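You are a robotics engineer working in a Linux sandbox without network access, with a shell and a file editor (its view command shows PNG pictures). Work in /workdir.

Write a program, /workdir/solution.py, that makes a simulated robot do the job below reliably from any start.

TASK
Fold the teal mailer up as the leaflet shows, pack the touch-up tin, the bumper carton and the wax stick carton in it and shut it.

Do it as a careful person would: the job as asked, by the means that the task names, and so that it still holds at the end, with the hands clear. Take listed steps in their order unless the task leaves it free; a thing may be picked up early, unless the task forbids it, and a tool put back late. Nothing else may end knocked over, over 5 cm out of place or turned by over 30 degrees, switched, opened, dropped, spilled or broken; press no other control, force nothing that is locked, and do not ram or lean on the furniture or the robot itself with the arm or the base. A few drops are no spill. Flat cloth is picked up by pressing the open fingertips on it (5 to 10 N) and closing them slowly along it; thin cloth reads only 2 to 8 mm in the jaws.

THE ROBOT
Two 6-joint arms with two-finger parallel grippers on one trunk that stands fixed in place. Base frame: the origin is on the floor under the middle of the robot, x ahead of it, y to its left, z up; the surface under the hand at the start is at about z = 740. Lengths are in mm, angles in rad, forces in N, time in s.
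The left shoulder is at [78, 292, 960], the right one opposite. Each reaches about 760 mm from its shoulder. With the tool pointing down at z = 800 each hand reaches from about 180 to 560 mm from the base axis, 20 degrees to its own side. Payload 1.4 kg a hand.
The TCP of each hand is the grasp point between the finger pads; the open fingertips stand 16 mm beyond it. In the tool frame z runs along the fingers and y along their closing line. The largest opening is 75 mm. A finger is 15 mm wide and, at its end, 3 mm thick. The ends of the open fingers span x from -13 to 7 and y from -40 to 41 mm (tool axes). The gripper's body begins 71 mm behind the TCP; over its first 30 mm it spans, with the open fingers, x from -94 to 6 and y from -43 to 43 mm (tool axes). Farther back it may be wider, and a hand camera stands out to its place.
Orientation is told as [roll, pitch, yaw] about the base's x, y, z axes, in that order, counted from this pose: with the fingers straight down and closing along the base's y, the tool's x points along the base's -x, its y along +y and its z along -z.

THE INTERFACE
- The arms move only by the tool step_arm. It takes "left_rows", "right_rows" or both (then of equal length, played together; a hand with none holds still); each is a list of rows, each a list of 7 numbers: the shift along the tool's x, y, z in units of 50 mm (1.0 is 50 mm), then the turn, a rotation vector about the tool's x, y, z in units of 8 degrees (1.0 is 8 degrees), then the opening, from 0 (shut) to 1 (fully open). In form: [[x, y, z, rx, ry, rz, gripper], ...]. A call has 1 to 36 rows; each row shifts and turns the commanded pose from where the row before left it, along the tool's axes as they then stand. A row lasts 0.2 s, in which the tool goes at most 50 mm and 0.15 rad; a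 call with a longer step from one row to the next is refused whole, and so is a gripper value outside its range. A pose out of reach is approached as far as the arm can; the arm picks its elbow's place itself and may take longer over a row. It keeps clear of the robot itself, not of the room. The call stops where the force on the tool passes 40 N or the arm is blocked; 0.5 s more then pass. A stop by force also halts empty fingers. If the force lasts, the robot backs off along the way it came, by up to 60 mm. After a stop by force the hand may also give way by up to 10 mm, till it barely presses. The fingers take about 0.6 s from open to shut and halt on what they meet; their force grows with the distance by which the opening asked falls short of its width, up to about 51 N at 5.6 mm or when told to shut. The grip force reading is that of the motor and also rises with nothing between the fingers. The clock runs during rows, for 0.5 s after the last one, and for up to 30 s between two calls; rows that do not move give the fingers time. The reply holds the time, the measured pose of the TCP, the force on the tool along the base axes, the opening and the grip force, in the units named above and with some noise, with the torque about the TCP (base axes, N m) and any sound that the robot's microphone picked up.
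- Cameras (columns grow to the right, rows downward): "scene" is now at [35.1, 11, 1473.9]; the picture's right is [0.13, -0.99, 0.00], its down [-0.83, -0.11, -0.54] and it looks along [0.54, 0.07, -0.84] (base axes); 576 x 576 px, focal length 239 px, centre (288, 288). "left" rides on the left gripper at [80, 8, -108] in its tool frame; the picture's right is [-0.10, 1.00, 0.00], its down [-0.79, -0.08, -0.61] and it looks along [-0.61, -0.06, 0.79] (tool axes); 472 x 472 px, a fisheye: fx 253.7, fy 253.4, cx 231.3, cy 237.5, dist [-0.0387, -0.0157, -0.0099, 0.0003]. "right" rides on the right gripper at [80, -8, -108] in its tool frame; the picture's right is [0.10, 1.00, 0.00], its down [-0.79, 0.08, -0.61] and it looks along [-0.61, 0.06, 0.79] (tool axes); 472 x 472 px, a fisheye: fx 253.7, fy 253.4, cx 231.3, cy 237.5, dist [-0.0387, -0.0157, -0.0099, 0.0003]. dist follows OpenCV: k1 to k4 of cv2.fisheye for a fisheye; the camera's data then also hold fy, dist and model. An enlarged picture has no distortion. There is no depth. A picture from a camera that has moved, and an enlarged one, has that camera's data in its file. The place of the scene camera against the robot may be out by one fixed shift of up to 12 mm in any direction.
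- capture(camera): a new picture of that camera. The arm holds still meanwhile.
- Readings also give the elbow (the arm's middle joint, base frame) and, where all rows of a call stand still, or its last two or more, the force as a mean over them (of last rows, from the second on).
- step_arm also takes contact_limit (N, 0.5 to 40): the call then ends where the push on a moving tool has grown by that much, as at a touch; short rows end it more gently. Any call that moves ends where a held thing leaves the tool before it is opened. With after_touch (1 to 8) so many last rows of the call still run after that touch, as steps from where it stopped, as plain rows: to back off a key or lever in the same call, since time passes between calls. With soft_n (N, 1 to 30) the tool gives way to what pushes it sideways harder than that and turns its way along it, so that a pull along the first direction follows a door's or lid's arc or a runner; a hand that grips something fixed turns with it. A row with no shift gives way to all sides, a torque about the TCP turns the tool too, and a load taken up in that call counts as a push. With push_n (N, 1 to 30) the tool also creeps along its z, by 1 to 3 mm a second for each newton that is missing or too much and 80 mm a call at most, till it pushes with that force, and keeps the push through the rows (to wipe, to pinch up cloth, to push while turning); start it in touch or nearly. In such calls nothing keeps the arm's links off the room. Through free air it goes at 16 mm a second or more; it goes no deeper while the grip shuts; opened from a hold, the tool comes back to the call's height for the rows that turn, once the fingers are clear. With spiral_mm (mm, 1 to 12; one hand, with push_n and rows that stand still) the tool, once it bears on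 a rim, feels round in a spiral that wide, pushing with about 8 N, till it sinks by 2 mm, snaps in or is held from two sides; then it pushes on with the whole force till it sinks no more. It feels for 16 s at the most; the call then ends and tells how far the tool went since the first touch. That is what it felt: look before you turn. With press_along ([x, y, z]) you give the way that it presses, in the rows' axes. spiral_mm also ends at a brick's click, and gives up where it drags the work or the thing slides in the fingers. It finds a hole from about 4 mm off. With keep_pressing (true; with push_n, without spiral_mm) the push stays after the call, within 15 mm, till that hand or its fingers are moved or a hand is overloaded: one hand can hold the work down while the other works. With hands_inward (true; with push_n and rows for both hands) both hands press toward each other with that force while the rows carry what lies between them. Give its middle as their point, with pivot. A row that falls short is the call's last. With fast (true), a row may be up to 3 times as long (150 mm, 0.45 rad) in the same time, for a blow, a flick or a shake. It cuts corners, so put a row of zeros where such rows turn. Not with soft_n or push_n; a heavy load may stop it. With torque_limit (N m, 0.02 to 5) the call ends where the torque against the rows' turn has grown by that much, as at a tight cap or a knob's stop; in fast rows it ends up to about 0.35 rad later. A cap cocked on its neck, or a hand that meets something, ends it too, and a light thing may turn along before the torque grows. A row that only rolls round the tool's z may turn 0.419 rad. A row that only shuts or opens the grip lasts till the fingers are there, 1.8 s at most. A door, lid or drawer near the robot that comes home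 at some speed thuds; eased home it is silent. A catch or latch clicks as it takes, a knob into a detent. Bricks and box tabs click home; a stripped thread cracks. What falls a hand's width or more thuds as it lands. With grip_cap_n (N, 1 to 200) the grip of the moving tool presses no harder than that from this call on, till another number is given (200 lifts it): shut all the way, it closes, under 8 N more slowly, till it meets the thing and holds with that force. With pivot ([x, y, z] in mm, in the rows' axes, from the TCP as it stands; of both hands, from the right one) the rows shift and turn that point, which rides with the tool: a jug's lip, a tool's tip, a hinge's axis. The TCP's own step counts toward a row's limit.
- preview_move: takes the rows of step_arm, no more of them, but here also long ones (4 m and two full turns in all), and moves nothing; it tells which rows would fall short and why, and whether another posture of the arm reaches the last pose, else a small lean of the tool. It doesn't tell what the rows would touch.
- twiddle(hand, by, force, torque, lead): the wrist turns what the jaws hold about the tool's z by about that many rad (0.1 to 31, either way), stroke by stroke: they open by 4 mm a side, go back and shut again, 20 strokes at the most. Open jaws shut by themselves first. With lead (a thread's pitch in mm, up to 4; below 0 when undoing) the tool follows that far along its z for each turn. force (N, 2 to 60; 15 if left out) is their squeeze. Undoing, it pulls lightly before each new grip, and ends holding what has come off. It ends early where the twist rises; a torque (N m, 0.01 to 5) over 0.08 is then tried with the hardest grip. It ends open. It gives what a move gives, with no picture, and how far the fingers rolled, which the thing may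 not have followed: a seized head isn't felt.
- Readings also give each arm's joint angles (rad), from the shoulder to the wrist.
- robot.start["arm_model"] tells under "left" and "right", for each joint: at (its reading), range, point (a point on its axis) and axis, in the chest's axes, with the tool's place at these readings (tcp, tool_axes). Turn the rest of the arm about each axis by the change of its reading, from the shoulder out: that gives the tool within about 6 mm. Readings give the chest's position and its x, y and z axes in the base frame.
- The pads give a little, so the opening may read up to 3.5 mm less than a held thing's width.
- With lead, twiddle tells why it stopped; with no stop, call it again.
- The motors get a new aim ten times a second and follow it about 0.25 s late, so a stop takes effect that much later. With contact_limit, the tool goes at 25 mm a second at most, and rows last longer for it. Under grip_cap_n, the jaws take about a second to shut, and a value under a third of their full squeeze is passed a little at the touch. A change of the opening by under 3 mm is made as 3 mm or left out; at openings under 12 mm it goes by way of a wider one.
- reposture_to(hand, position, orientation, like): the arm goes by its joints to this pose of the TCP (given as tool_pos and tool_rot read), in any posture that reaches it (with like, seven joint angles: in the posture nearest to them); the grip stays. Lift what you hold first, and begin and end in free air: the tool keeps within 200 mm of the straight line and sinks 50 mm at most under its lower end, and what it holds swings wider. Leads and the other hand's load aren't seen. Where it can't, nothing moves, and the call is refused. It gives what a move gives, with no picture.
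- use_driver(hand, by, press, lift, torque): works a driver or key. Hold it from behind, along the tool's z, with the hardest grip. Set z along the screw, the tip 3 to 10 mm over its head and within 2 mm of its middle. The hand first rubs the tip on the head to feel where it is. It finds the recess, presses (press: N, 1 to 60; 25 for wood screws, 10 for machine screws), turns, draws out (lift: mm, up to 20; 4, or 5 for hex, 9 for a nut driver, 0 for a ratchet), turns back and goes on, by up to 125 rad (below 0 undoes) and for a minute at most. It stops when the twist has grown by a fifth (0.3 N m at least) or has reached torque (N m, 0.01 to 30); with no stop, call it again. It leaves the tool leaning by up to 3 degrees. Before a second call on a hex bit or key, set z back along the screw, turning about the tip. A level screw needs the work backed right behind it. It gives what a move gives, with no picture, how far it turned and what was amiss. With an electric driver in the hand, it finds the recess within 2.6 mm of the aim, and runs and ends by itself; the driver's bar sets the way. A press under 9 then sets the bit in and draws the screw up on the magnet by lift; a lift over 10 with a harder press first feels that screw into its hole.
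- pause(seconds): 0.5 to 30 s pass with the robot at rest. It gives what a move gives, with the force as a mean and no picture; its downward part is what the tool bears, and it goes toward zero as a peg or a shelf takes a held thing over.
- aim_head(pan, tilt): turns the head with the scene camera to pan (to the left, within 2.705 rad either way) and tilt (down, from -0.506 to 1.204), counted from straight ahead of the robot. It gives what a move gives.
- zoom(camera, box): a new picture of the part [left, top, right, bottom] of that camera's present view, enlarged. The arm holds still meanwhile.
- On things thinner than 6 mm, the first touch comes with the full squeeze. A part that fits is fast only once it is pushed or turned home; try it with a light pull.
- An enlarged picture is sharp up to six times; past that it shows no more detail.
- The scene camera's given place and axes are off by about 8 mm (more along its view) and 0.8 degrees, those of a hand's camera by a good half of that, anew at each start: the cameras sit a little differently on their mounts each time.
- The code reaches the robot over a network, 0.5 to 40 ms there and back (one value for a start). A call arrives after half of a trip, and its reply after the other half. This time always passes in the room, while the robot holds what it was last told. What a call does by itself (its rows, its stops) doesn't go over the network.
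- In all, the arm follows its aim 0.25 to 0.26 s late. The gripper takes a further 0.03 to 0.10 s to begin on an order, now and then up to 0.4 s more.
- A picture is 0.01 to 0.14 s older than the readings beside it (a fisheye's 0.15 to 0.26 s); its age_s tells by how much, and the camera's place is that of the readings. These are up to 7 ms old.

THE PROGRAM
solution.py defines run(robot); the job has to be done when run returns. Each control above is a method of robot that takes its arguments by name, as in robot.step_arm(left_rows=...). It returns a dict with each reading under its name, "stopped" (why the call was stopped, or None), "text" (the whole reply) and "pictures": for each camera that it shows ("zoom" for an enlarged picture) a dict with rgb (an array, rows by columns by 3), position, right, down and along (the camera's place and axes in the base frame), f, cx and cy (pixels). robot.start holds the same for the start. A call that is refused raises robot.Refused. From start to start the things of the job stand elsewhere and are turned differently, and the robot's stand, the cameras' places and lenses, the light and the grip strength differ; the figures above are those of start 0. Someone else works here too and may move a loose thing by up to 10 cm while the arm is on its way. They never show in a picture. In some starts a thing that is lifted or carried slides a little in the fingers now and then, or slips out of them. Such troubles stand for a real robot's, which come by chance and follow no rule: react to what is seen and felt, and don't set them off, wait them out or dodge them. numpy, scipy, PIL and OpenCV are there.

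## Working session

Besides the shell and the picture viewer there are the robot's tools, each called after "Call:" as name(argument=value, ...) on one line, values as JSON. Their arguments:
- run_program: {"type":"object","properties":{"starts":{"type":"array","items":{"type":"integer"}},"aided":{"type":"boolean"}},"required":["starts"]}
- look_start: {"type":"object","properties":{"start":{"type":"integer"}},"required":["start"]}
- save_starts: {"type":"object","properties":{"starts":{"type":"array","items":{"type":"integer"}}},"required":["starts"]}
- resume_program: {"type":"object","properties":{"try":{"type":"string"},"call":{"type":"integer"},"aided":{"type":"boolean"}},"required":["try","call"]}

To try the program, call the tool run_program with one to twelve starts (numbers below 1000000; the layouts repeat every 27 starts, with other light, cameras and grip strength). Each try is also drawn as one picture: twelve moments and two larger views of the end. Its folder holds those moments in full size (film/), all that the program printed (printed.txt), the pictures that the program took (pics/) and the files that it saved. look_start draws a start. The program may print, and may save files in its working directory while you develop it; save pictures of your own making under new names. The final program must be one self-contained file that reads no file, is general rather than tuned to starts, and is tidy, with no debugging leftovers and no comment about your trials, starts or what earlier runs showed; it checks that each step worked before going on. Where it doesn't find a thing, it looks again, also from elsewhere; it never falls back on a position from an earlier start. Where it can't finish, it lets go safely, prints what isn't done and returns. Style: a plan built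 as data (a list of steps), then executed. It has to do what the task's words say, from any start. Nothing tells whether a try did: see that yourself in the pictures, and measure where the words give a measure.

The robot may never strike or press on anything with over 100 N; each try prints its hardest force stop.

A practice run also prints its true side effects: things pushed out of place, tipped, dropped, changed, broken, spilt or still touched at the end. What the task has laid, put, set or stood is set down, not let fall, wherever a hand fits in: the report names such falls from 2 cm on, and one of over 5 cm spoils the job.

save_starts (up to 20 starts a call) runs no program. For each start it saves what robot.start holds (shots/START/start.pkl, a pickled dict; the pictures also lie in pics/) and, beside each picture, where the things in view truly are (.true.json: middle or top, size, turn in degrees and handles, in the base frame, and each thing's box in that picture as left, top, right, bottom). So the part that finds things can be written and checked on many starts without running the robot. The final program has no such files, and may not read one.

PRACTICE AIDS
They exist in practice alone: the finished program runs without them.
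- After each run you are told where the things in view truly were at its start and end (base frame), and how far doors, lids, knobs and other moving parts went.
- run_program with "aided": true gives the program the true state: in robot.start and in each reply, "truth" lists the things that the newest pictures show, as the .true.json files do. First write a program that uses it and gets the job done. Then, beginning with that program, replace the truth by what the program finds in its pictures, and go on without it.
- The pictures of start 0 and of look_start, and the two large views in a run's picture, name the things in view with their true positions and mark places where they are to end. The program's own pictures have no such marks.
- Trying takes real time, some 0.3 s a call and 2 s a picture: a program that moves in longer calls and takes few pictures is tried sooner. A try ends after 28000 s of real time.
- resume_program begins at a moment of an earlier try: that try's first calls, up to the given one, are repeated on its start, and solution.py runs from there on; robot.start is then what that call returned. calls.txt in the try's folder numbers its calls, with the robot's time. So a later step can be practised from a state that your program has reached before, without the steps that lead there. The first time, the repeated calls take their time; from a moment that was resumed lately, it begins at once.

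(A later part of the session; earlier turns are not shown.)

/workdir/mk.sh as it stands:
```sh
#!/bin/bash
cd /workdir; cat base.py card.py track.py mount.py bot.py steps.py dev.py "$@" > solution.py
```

View /tmp/a.png

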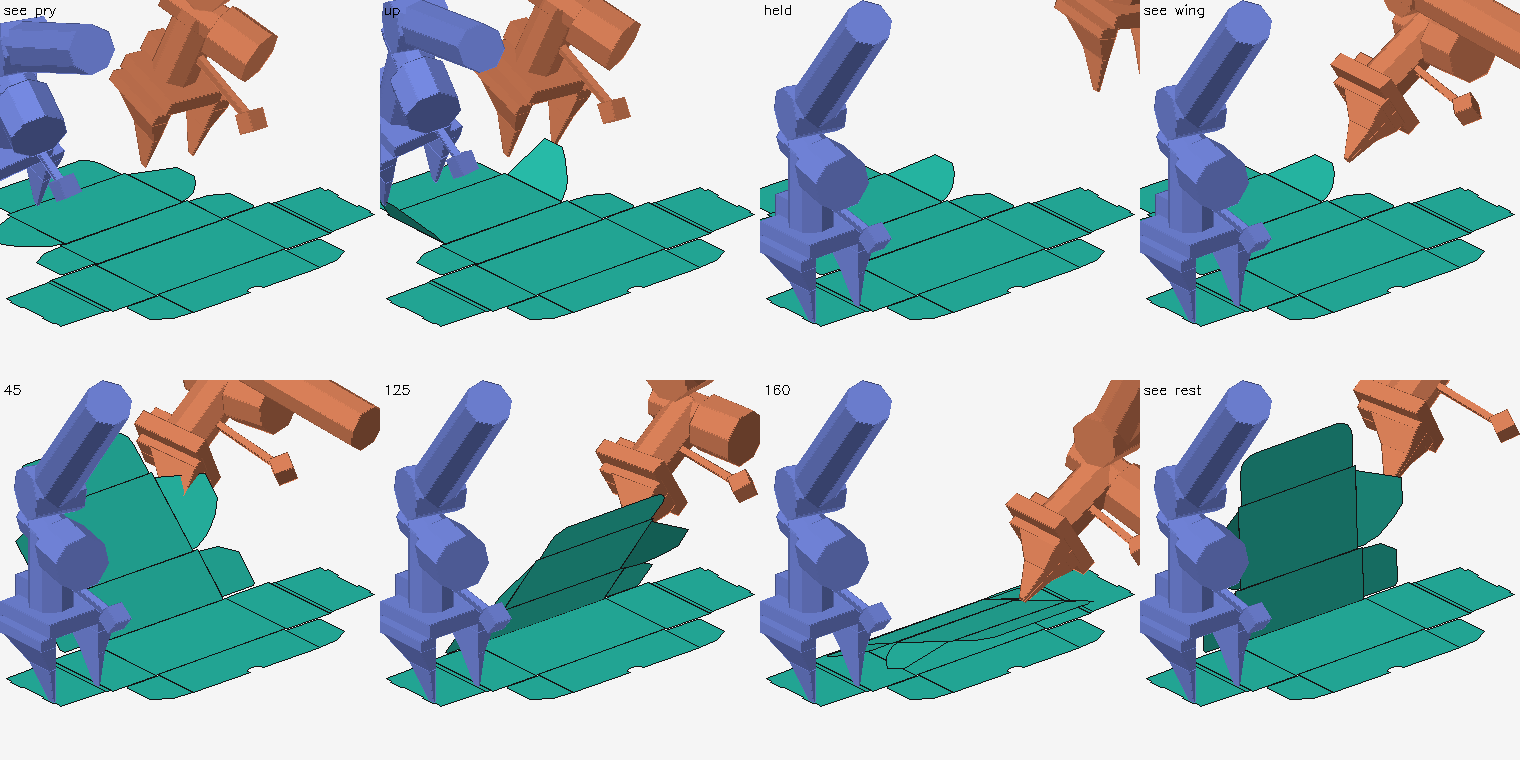

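```bash
cd /workdir; ls -la; wc -l base.py card.py track.py mount.py bot.py steps.py dev.py geo.py d1.py mk.sh last.sh
```

```text
total 1600
drwxr-xr-x  6 agent agent    4096 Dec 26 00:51 .
drwxr-xr-x 22 root  root     4096 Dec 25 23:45 ..
-rw-r--r--  1 agent agent    1007 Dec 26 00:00 an1.py
-rw-r--r--  1 agent agent     518 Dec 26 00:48 an10.py
-rw-r--r--  1 agent agent     369 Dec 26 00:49 an11.py
-rw-r--r--  1 agent agent     886 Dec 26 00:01 an2.py
-rw-r--r--  1 agent agent    1026 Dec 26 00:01 an3.py
-rw-r--r--  1 agent agent     711 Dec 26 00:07 an4.py
-rw-r--r--  1 agent agent     712 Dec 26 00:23 an5.py
-rw-r--r--  1 agent agent    1205 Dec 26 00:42 an6.py
-rw-r--r--  1 agent agent    1746 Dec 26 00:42 an7.py
-rw-r--r--  1 agent agent     485 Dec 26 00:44 an8.py
-rw-r--r--  1 agent agent     488 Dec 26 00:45 an9.py
-rw-r--r--  1 agent agent     480 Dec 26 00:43 balls.npy
-rw-r--r--  1 agent agent    4538 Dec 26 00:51 base.py
-rw-r--r--  1 agent agent    6325 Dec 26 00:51 bot.py
-rw-r--r--  1 agent agent    1923 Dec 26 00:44 card.py
-rw-r--r--  1 agent agent 1396773 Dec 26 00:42 coll.pkl
-rw-r--r--  1 agent agent     249 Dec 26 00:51 d1.py
-rw-r--r--  1 agent agent    3050 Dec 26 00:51 dev.py
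-rw-r--r--  1 agent agent    1348 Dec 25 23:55 e1.py
-rw-r--r--  1 agent agent    1394 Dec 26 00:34 e10.py
-rw-r--r--  1 agent agent     313 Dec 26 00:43 e11.py
-rw-r--r--  1 agent agent     870 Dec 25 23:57 e2.py
-rw-r--r--  1 agent agent    1817 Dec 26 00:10 e3.py
-rw-r--r--  1 agent agent     702 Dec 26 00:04 e4.py
-rw-r--r--  1 agent agent    1921 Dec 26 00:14 e5.py
-rw-r--r--  1 agent agent    1482 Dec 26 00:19 e6.py
-rw-r--r--  1 agent agent    1613 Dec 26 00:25 e7.py
-rw-r--r--  1 agent agent     892 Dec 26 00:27 e8.py
-rw-r--r--  1 agent agent    1327 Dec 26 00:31 e9.py
-rw-r--r--  1 agent agent    5378 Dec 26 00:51 geo.py
-rw-r--r--  1 agent agent     870 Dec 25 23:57 geo1.py
-rw-r--r--  1 agent agent    1449 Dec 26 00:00 kin.py
-rwxr-xr-x  1 agent agent     234 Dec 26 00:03 last.sh
-rw-r--r--  1 agent agent    3676 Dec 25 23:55 lib0.py
-rw-r--r--  1 agent agent    9810 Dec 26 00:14 lib1.py
-rwxr-xr-x  1 agent agent     105 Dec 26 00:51 mk.sh
-rw-r--r--  1 agent agent     561 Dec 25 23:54 mont.py
-rw-r--r--  1 agent agent    1411 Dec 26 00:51 mount.py
drwxr-xr-x  2 agent agent    4096 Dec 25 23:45 pics
-rw-r--r--  1 agent agent    1052 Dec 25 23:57 rect.py
drwxr-xr-x 23 agent agent    4096 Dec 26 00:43 runs
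drwxr-xr-x 22 agent agent    4096 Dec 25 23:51 shots
-rw-r--r--  1 agent agent   15328 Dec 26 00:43 solution.py
drwxr-xr-x  3 agent agent    4096 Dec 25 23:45 start0
-rw-r--r--  1 agent agent    2672 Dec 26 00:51 steps.py
-rw-r--r--  1 agent agent    7242 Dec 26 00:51 track.py
-rw-r--r--  1 agent agent    3756 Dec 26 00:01 vis0.py
   79 base.py
   26 card.py
  100 track.py
   18 mount.py
  109 bot.py
   34 steps.py
   39 dev.py
   97 geo.py
    4 d1.py
    2 mk.sh
    5 last.sh
  513 total
```

```bash
cd /workdir; cat base.py card.py
```

```text
import math, re, itertools, pickle, time
import cv2, numpy as np
from PIL import Image
from scipy.ndimage import map_coordinates
from scipy.optimize import least_squares
from scipy.spatial.transform import Rotation as Rot
np.set_printoptions(precision=1,suppress=True,linewidth=170,legacy='1.25')
D=np.pi/180; HANDS=('left','right'); SIDE={'left':-1,'right':1}; OTHER={'left':'right','right':'left'}; R0=np.diag([-1.,1.,-1.]); TABLE=740
inv=np.linalg.inv; norm=np.linalg.norm
def A(*x): return np.array(x,float)
def rv(R): return Rot.from_matrix(R).as_rotvec()
def vr(v): return Rot.from_rotvec(v).as_matrix()
def rz(a): return vr(A(0,0,a*D))
def ry(a): return vr(A(0,a*D,0))
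def rx(a): return vr(A(a*D,0,0))
def rpy(r): return Rot.from_euler('xyz',r).as_matrix()@R0
def T(R=np.eye(3),p=(0,0,0)):
    M=np.eye(4); M[:3,:3]=R; M[:3,3]=p; return M
def ap(M,P): return np.asarray(P,float)@M[:3,:3].T+M[:3,3]
def mix(M,N,t): return T(M[:3,:3]@vr(t*rv(M[:3,:3].T@N[:3,:3])),M[:3,3]+t*(N[:3,3]-M[:3,3]))
def ori(cam,lean=0,to=0):
    """camera side towards azimuth cam; fingers lean by `lean` so that they point towards azimuth `to`"""
    return vr(A(np.sin(to*D),-np.cos(to*D),0)*lean*D)@rz(cam-180)@R0
def flat(x,y,yaw): return T(rz(yaw),(x,y,TABLE))
def yaw_of(M): return math.atan2(M[1,0],M[0,0])/D
def level(M): return flat(M[0,3],M[1,3],yaw_of(M))
def cs(a): return A(math.cos(a*D),math.sin(a*D))
def rodr(a,t):
    K=np.array([[0,-a[2],a[1]],[a[2],0,-a[0]],[-a[1],a[0],0]])
    return np.eye(3)+np.sin(t)*K+(1-np.cos(t))*K@K
class Chain:
    def __init__(s,m,chest=(0,0,960)):
        s.keep=k=[i for i,r in enumerate(m['range']) if r[1]>r[0]]
        s.q0=np.array(m['at'])[k]; s.lim=np.array(m['range'])[k]
        s.pt=np.array(m['point'])[k]+chest; s.ax=np.array(m['axis'])[k]; s.ax/=norm(s.ax,axis=1)[:,None]
        s.tcp=np.array(m['tcp'])+chest; s.R=Rot.from_matrix(np.array(m['tool_axes']).T).as_matrix()
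    def fk(s,q):
        R=np.eye(3); t=np.zeros(3); ax=[];P=[]
        for a,p,d in zip(s.ax,s.pt,q-s.q0):
            ax.append(R@a); P.append(R@p+t)
            r=rodr(a,d); t=t+R@(p-r@p); R=R@r
        p=R@s.tcp+t; ax=np.array(ax); P=np.array(P)
        return T(R@s.R,p),np.vstack([np.cross(ax,p-P).T,ax.T]),P
    def ik(s,M,q,n=60,clip=True):
        q=np.array(q,float); w=A(1,1,1,200,200,200)
        for i in range(n):
            N,J,_=s.fk(q); e=w*np.r_[M[:3,3]-N[:3,3],rv(M[:3,:3]@N[:3,:3].T)]
            if norm(e)<0.02: break
            J=J*w[:,None]; d=np.linalg.solve(J.T@J+4*np.eye(6),J.T@e); q=q+d*min(1,0.4/np.abs(d).max())
            if clip: q=np.clip(q,s.lim[:,0],s.lim[:,1])
        return q,norm(e)
class Cam:
    def __init__(s,pic):
        s.pic=pic; s.p=np.array(pic['position'],float)
        s.R=Rot.from_matrix(np.array([pic['right'],pic['down'],pic['along']],float).T).as_matrix()
        s.f=np.array([pic['f'],pic.get('fy',pic['f'])]); s.c=np.array([pic['cx'],pic['cy']]); s.k=pic.get('dist')
    def pix(s,X):
        if s.k is None: return s.c+s.f*X[...,:2]/np.maximum(X[...,2:],1)
        r=norm(X[...,:2],axis=-1,keepdims=True)+1e-9; t=np.arctan2(r,X[...,2:]); k=s.k; t2=np.minimum(t,1.3)**2
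        return s.c+s.f*X[...,:2]/r*t*(1+t2*(k[0]+t2*(k[1]+t2*(k[2]+t2*k[3]))))
    def proj(s,P): return s.pix((P-s.p)@s.R)
def boxp(x,y,z): return np.array(list(itertools.product(x,y,z)),float)
def cyl(a,b,r,n=8):
    a=A(*a);b=A(*b);d=(b-a)/norm(b-a);e=np.cross(d,A(.3,.5,.8));e/=norm(e);f=np.cross(d,e)
    return np.array([p+r*(np.cos(t)*e+np.sin(t)*f) for p in(a,b) for t in np.arange(n)*2*np.pi/n])
def handparts(h,gap):
    s=-SIDE[h]; o={}
    for m,n in((1,'f+'),(-1,'f-')):
        sec=[boxp(x,(0,t),(z,)) for x,t,z in(((-2,5),3,16),((-32,6),10,-28),((-62,6),24,-57))]
        for k in(0,1): o[n+str(k)]=(np.vstack(sec[k:k+2])+A(0,gap/2,0))*A(1,m,1)
        o[n+'2']=(boxp((-82,6),(0,24),(-57,-71))+A(0,gap/2,0))*A(1,m,1)
    o['rail']=boxp((-88,5),(-43,43),(-68,-88)); o['motor']=cyl((-43.5,0,-88),(-43.5,0,-190),29); o['lump']=boxp((-94,-65),(-13,13),(-85,-112))
    o['stalk']=cyl((-20,0,-132),(85,8*s,-118),6,4); o['cam']=boxp((-12,12),(-12,12),(-24,0))@ry(-37.7).T+A(80,8*s,-108)
    return o
def armparts(h,chain,q,gap):
    M,J,P=chain.fk(q); o={k:ap(M,v) for k,v in handparts(h,gap).items()}; ax=J[3:].T; w=ap(M,(-43.5,0,-185))
    e=ax[4]*np.sign((w-P[3])@ax[4]); c=w+M[:3,2]*6
    o['wrist']=cyl(c+e*32,c+e*92,36); o['wrist2']=cyl(w-e*45,w+e*45,25); o['pitch']=cyl(P[3]-ax[3]*33,P[3]+ax[3]*33,33); o['fore']=cyl(P[2],P[3],30); o['upper']=cyl(P[1],P[2],35)
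    return o
def _mirror(P): return [(-u,v) for u,v in P[::-1]]
def _both(P): return P+_mirror(P)
# name: (parent, point on the crease, direction from the crease into the panel, outline in the flat blank)
PANELS={'base':(None,(0,0),(0,1),_both([(103.4,-56.4),(103.4,56.5)])),
 'front':('base',(0,-56.4),(0,-1),[(0,-114.5)]+_both([(6,-116),(10,-120),(11,-125.3),(100,-125.3),(100,-56.4)])),
 'back':('base',(0,56.5),(0,1),_both([(100,56.5),(100,125.5)])),
 'lid':('back',(0,125.5),(0,1),_both([(92.4,125.5),(92.4,235)])),
 'tuck':('lid',(0,235),(0,1),_both([(88,235),(88,276),(86,285.5),(81,292.5),(74,296.5),(66,298)]))}
for _s,_n in((1,'right'),(-1,'left')):
    for _k,_p,_u,_o in(('front ear','front',100,[(100,-123.5),(129,-121.5),(153,-107),(153,-64),(149.5,-60.3),(100,-60.3)]),
            ('back ear','back',100,[(100,60.3),(149.5,60.3),(153,64),(153,107),(129,121.5),(100,123.5)]),
            ('outer','base',103.4,[(103.4,-57),(110,-58),(172.2,-58),(172.2,58),(110,58),(103.4,57)]),
            ('top',_n+' outer',172.2,[(172.2,-56),(179.2,-54),(179.2,54),(172.2,56)]),
            ('inner',_n+' top',179.2,[(179.2,-54),(247.5,-51),(247.5,-42),(251,-40),(251,-20),(247.5,-18),(247.5,18),(251,20),(251,40),(247.5,42),(247.5,51),(179.2,54)]),
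            ('wing','lid',92.4,[(92.4,128),(100,128.8),(110,132.6),(120,138.3),(130,146.8),(140,157.5),(152.5,174),(152.5,207.5),(92.4,229)])):
        PANELS[_n+' '+_k]=(_p,(_s*_u,0),(_s,0),_o if _s>0 else _mirror(_o))
MID=1.35
def fold(ang):
    """pose of each panel in the mailer frame: maps flat points (u,v,0 = middle of the card)"""
    X={}
    for n,(p,o,d,_) in PANELS.items():
        if p is None: X[n]=T(p=(0,0,MID)); continue
        R=vr(A(d[1],-d[0],0)*ang.get(n,0)*D); o=A(*o,0); X[n]=X[p]@T(R,o-R@o)
    return X
def short(name):
    return name.replace('teal mailer ','').replace('wall top','top').replace(' wall','').replace('lid wing','wing').replace(' flap','')
```

```bash
cd /workdir; cat bot.py steps.py
```

```text
TIP=A(2,0,16)
class Way:
    """a waypoint of the right hand in the mailer's frame (the left hand takes its mirror image)"""
    def __init__(s,p,R,g=None,f=None,tip=TIP,ang=None,step=25):
        s.p,s.R,s.g,s.f,s.tip,s.ang,s.step=A(*p),R,g,f,A(*tip),ang,step
    def of(s,h):
        m=A(SIDE[h],1,1); t=A(1,SIDE[h],1); R=m[:,None]*s.R*t
        return T(R,s.p*m-R@(s.tip*t)),s.tip*t,(A(*s.f)*m if s.f is not None else np.zeros(3))
class Arm:
    DP=A(8,22,13,13,15,14)*1e-3; DM=-A(8,27,18,16,18,14)*1e-3; K=A(80,80,80,12,10,10)
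    def __init__(s,h,r):
        s.h=h; s.c=Chain(r['arm_model'][h]); s.read(r); s.mount=nominal_mount(h); s.frame=np.eye(4)
        s.cmd=s.now.copy(); s.sent=s.now.copy(); s.want=s.now.copy(); s.qd=s.q.copy(); s.off=np.zeros(6); s.g=s.gap/75; s.load=np.zeros(3); s.tip=TIP
    def read(s,r):
        h=s.h; s.now=T(rpy(r[h+'_tool_rot']),r[h+'_tool_pos']); s.F=A(*r[h+'_wrist_force']); s.gap=r[h+'_finger_gap']
        s.q=s.c.ik(s.now,np.array(r[h+'_joint angles'])[s.c.keep],clip=False)[0]
    def row(s,g):
        qc=s.qd+s.off
        if s.load.any():
            M,J,_=s.c.fk(s.qd); qc=qc+(J[:3].T@s.load+J[3:].T@np.cross(M[:3,:3]@s.tip,s.load))/1000/s.K
        d=inv(s.cmd)@s.c.fk(np.clip(qc,s.c.lim[:,0]+.01,s.c.lim[:,1]-.01))[0]
        k=min(1,49/(norm(d[:3,3])+1e-9),0.148/(norm(rv(d[:3,:3]))+1e-9))
        t=d[:3,3]*k; w=rv(d[:3,:3])*k; s.cmd=s.cmd@T(vr(w),t); s.g=g
        return [*map(float,t/50),*map(float,w/(8*D)),float(np.clip(g,0,1))]
    def follow(s,M,g):
        q,e=s.c.ik(M,s.qd); d=q-s.qd; s.qd=q; s.want=M
        if e>2: log('UNREACH',s.h,M[:3,3],round(e),q/D)
        s.off=np.where(d>0,np.minimum(s.off+d*8,np.maximum(s.DP,s.off)),np.maximum(s.off+d*8,np.minimum(s.DM,s.off)))
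        return s.row(g)
    def trim(s):
        e=s.qd-s.q; lag=s.off+e
        s.off=np.clip(np.where(e>.0012,np.maximum(lag,s.DP),np.where(e<-.0012,np.minimum(lag,s.DM),s.off)),s.DM*2,s.DP*2)
        return s.row(s.g)
    def still(s): return [0]*6+[s.g]
    def where(s): return ap(inv(s.frame)@s.now,s.tip)*A(SIDE[s.h],1,1)
    def miss(s): return s.frame[:3,:3].T@(ap(s.now,s.tip)-ap(s.want,s.tip))*A(SIDE[s.h],1,1)
    def parts(s): return armparts(s.h,s.c,s.q,s.gap)
class Bot:
    def __init__(s,robot):
        s.robot=robot; s.r=robot.start; s.truth=s.r.get('truth',[]); s.a={h:Arm(h,s.r) for h in HANDS}; s.n=0; s.k=0; s.ang={h:0. for h in HINGES}; s.M=np.eye(4)
    def place(s,M):
        s.M=M
        for a in s.a.values(): a.frame=M
    def take(s,r):
        s.n+=1; s.r=r; s.truth=r.get('truth',s.truth)
        for a in s.a.values(): a.read(r)
        trace(s)
    def play(s,rows):
        for i in range(0,len(next(iter(rows.values()))),36):
            part={h:rows[h][i:i+36] for h in rows}
            r=s.robot.step_arm(**{h+'_rows':part[h] for h in rows}); s.take(r)
            short={h:re.search(r'row (\d+):.*?short by ([\d.]+) mm and ([\d.]+) rad',r.get(h+' hand out of reach, approached as far as the arm can','')) for h in rows}
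            last=min([int(m[1]) for m in short.values() if m]+[99])
            for h in rows:
                a=s.a[h]
                for k,x in enumerate(part[h][:last]):
                    t=A(*x[:3])*50; w=A(*x[3:6])*8*D; f=1
                    if short[h] and k==last-1:
                        f=1-(float(short[h][2])/norm(t) if norm(t)>100*norm(w) else float(short[h][3])/(norm(w)+1e-9))
                    a.sent=a.sent@T(vr(w*max(f,0)),t*max(f,0))
                if r['stopped']: a.sent=a.now.copy()
            if last<99 or r['stopped']:
                for h in rows:
                    a=s.a[h]; a.cmd=a.sent.copy(); a.want=a.now.copy(); a.qd=a.q.copy(); a.off=a.c.ik(a.cmd,a.q)[0]-a.q; a.load=np.zeros(3)
                return False
        return True
    def go(s,h,*ways,hold=1,trim=0,frame=None):
        """h: a hand, 'both', or {hand: waypoints}"""
        ways=h if isinstance(h,dict) else {k:ways for k in(HANDS if h=='both' else (h,))}
        rows={k:[] for k in ways}
        for i in range(max(map(len,ways.values()))):
            legs={}; n=1
            for k,w in ways.items():
                w=w[min(i,len(w)-1)]; a=s.a[k]; F=a.frame if frame is None else frame; N,tip,f=w.of(k); N=F@N; d=inv(a.want)@N
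                n=max(n,math.ceil(norm(ap(d,tip)-tip)/w.step-.01),math.ceil(norm(rv(d[:3,:3]))/D/6-.01)); a.tip=tip
                legs[k]=(a.want@T(p=tip),N@T(p=tip),a.g,a.g if w.g is None else w.g,a.load,F[:3,:3]@f,dict(s.ang),w.ang or {})
            for j in range(1,n+1):
                t=j/n
                for k,(M,N,g0,g1,f0,f1,a0,a1) in legs.items():
                    a=s.a[k]; a.load=f0+(f1-f0)*t; rows[k].append(a.follow(mix(M,N,t)@T(p=-a.tip),g0+(g1-g0)*t))
                    for c,x in a1.items():
                        c=c if c in a0 else k+' '+c; s.ang[c]=a0[c]+(x-a0[c])*t
                planned(s)
        for k in ways: rows[k]+=[s.a[k].row(s.a[k].g) for _ in range(hold)]
        if not s.play(rows): return False
        for i in range(trim):
            bad=[k for k in ways if norm(s.a[k].miss())>1]
            if not bad: break
            s.play({k:[s.a[k].trim(),s.a[k].still()] for k in bad})
        return True
    def wait(s,t): s.take(s.robot.pause(seconds=t))
    def picture(s,h):
        r=s.robot.capture(camera=h); s.n+=1; s.truth=r.get('truth',s.truth); return r['pictures'][h]
    def view(s,h):
        a=s.a[h]; own=a.parts()
        return View(s.picture(h),s.a[OTHER[h]].parts().values(),[v for k,v in own.items() if k[0]=='f' and k!='fore' or k in('rail','motor')],a.now@a.mount)
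    def calibrate(s,h,pic):
        E,sharp,miss=find_mount(h,pic,nominal_mount(h))
        if sharp>.25 and miss<1.5: s.a[h].mount=E
        log('mount',h,E[:3,3],round(sharp,2),round(miss,1))
    def sight(s,h,tag='',**loose):
        a=s.a[h]; v=s.view(h); loose={k.replace('_',' '):x for k,x in loose.items()}; L={c:(.5 if abs(x)<1 else 3) for c,x in s.ang.items()}
        for k,x in loose.items(): L[k if k in L else h+' '+k]=x
        r=refine([(v,inv(v.pose)@a.frame)],s.ang,L); old=a.frame
        if r['count']>40 and r['share']>.45:
            a.frame=v.pose@r['G'][0]; s.M=level(a.frame)
            for c in HINGES:
                if L[c]>1 and r['sure'][c]<.7*L[c]: s.ang[c]=r['ang'][c]
        sighted(s,h,v,r,old,tag); return r
PARK=Way((235,-40,170),ori(270,15,150))
def park(b,h='both'): b.go(h,PARK)
def edge_grip(lean_in,lean_on): return rx(lean_on)@ori(270,lean_in,180)
def pry(b,hinge,end,v,top,lean_on,creases):
    """both hands take opposite edges of the flat card between the inner faces of their outer fingers and bend them up"""
    R=edge_grip(7,lean_on); tip=(3,-37.5,16); r=end-hinge
    def W(u,z,f=None,**k): return Way((u,v,z),R,1,f,tip,**k)
    b.go('both',W(end+8,90),W(end+8,22),hold=2)
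    for h in HANDS: b.sight(h,'pry')
    b.go('both',W(end+6,8,step=7),W(end+6,-1,(0,0,-2),step=3),hold=2); tell(b,'down',*HANDS)
    b.go('both',W(end,-1,(-8,0,-1),step=1.5),hold=2); tell(b,'in',*HANDS)
    def on(a): c,s=cs(a); k=7-3*a/top; return W(hinge+r*c,r*s,(-k*c,0,-k*s*.6),step=4,ang={n:a/len(creases) for n in creases})
    b.go('both',*[on(a) for a in np.linspace(5,top,8)],hold=4); tell(b,'up',*HANDS)
    c,s=cs(top); b.go('both',W(hinge+r*c+6,r*s,step=3),W(end+20,r*s+25,ang={n:top*.35/len(creases) for n in creases})); tell(b,'pried')
def anchor(b,h,p,R,gap,force=22,over=90):
    up=-R[:,2]; b.go(h,Way(A(*p,0)+up*over,R,gap/75),Way(A(*p,0)+up*25,R),hold=2); b.sight(h,'anchor')
    b.go(h,Way(A(*p,3)+up*6,R,step=8),Way((*p,2),R,f=(0,0,-force/3),step=3),Way((*p,2),R,f=(0,0,-force*2/3)),Way((*p,2),R,f=(0,0,-force))); b.hold=(h,p,R); tell(b,'held',h)
def let_go(b,over=90):
    h,p,R=b.hold; up=-R[:,2]; b.go(h,Way((*p,2),R,f=(0,0,-8)),Way((*p,3),R),Way(A(*p,0)+up*over,R))
def back_way(a,off=0,u=None,**k):
    r=np.interp(a,(0,40,120,150),(132,125,125,105)); c,s=cs(a); yaw=np.interp(a,(0,40,110,150),(0,15,15,0))
    u=np.interp(a,(0,8,50),(128,120,80)) if u is None else u; off=off+5
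    return Way((u,56.5+r*c+off*s,max(5,r*s-off*c)),rz(yaw)@ori(270,58,180),0,**k)
def raise_back(b,top,secs):
    h='right'; now=b.ang['back']
    if now<10:
        b.go(h,Way((200,150,80),ori(270,45,180),0),Way((175,190,14),ori(270,58,180)),hold=2,trim=1); b.sight(h,'wing',wing=8)
        b.go(h,Way((165,190,5),ori(270,58,180),step=6),Way((135,190,5),ori(270,58,180),step=6)); tell(b,'under',h)
    else:
        b.go(h,back_way(now,15,200),back_way(now,15,170),hold=2); b.sight(h,'lid',back=8); now=b.ang['back']; b.go(h,back_way(now,15))
    for lo,hi in((now,45),(45,90),(90,125),(125,top)):
        if now<hi<=top and lo<hi: b.go(h,*[back_way(a,ang={'back':a}) for a in np.linspace(max(lo,now),hi,10)[1:]]); tell(b,round(hi),h)
    b.sight(h,'over',back=12,lid=8); b.wait(secs); tell(b,'waited',h); rest=top*.55
    b.go(h,*[back_way(a,ang={'back':max(a,rest)}) for a in np.linspace(top,rest-12,8)[1:]],back_way(rest-12,0,180),hold=2); b.sight(h,'rest',back=10); tell(b,'rest')
```

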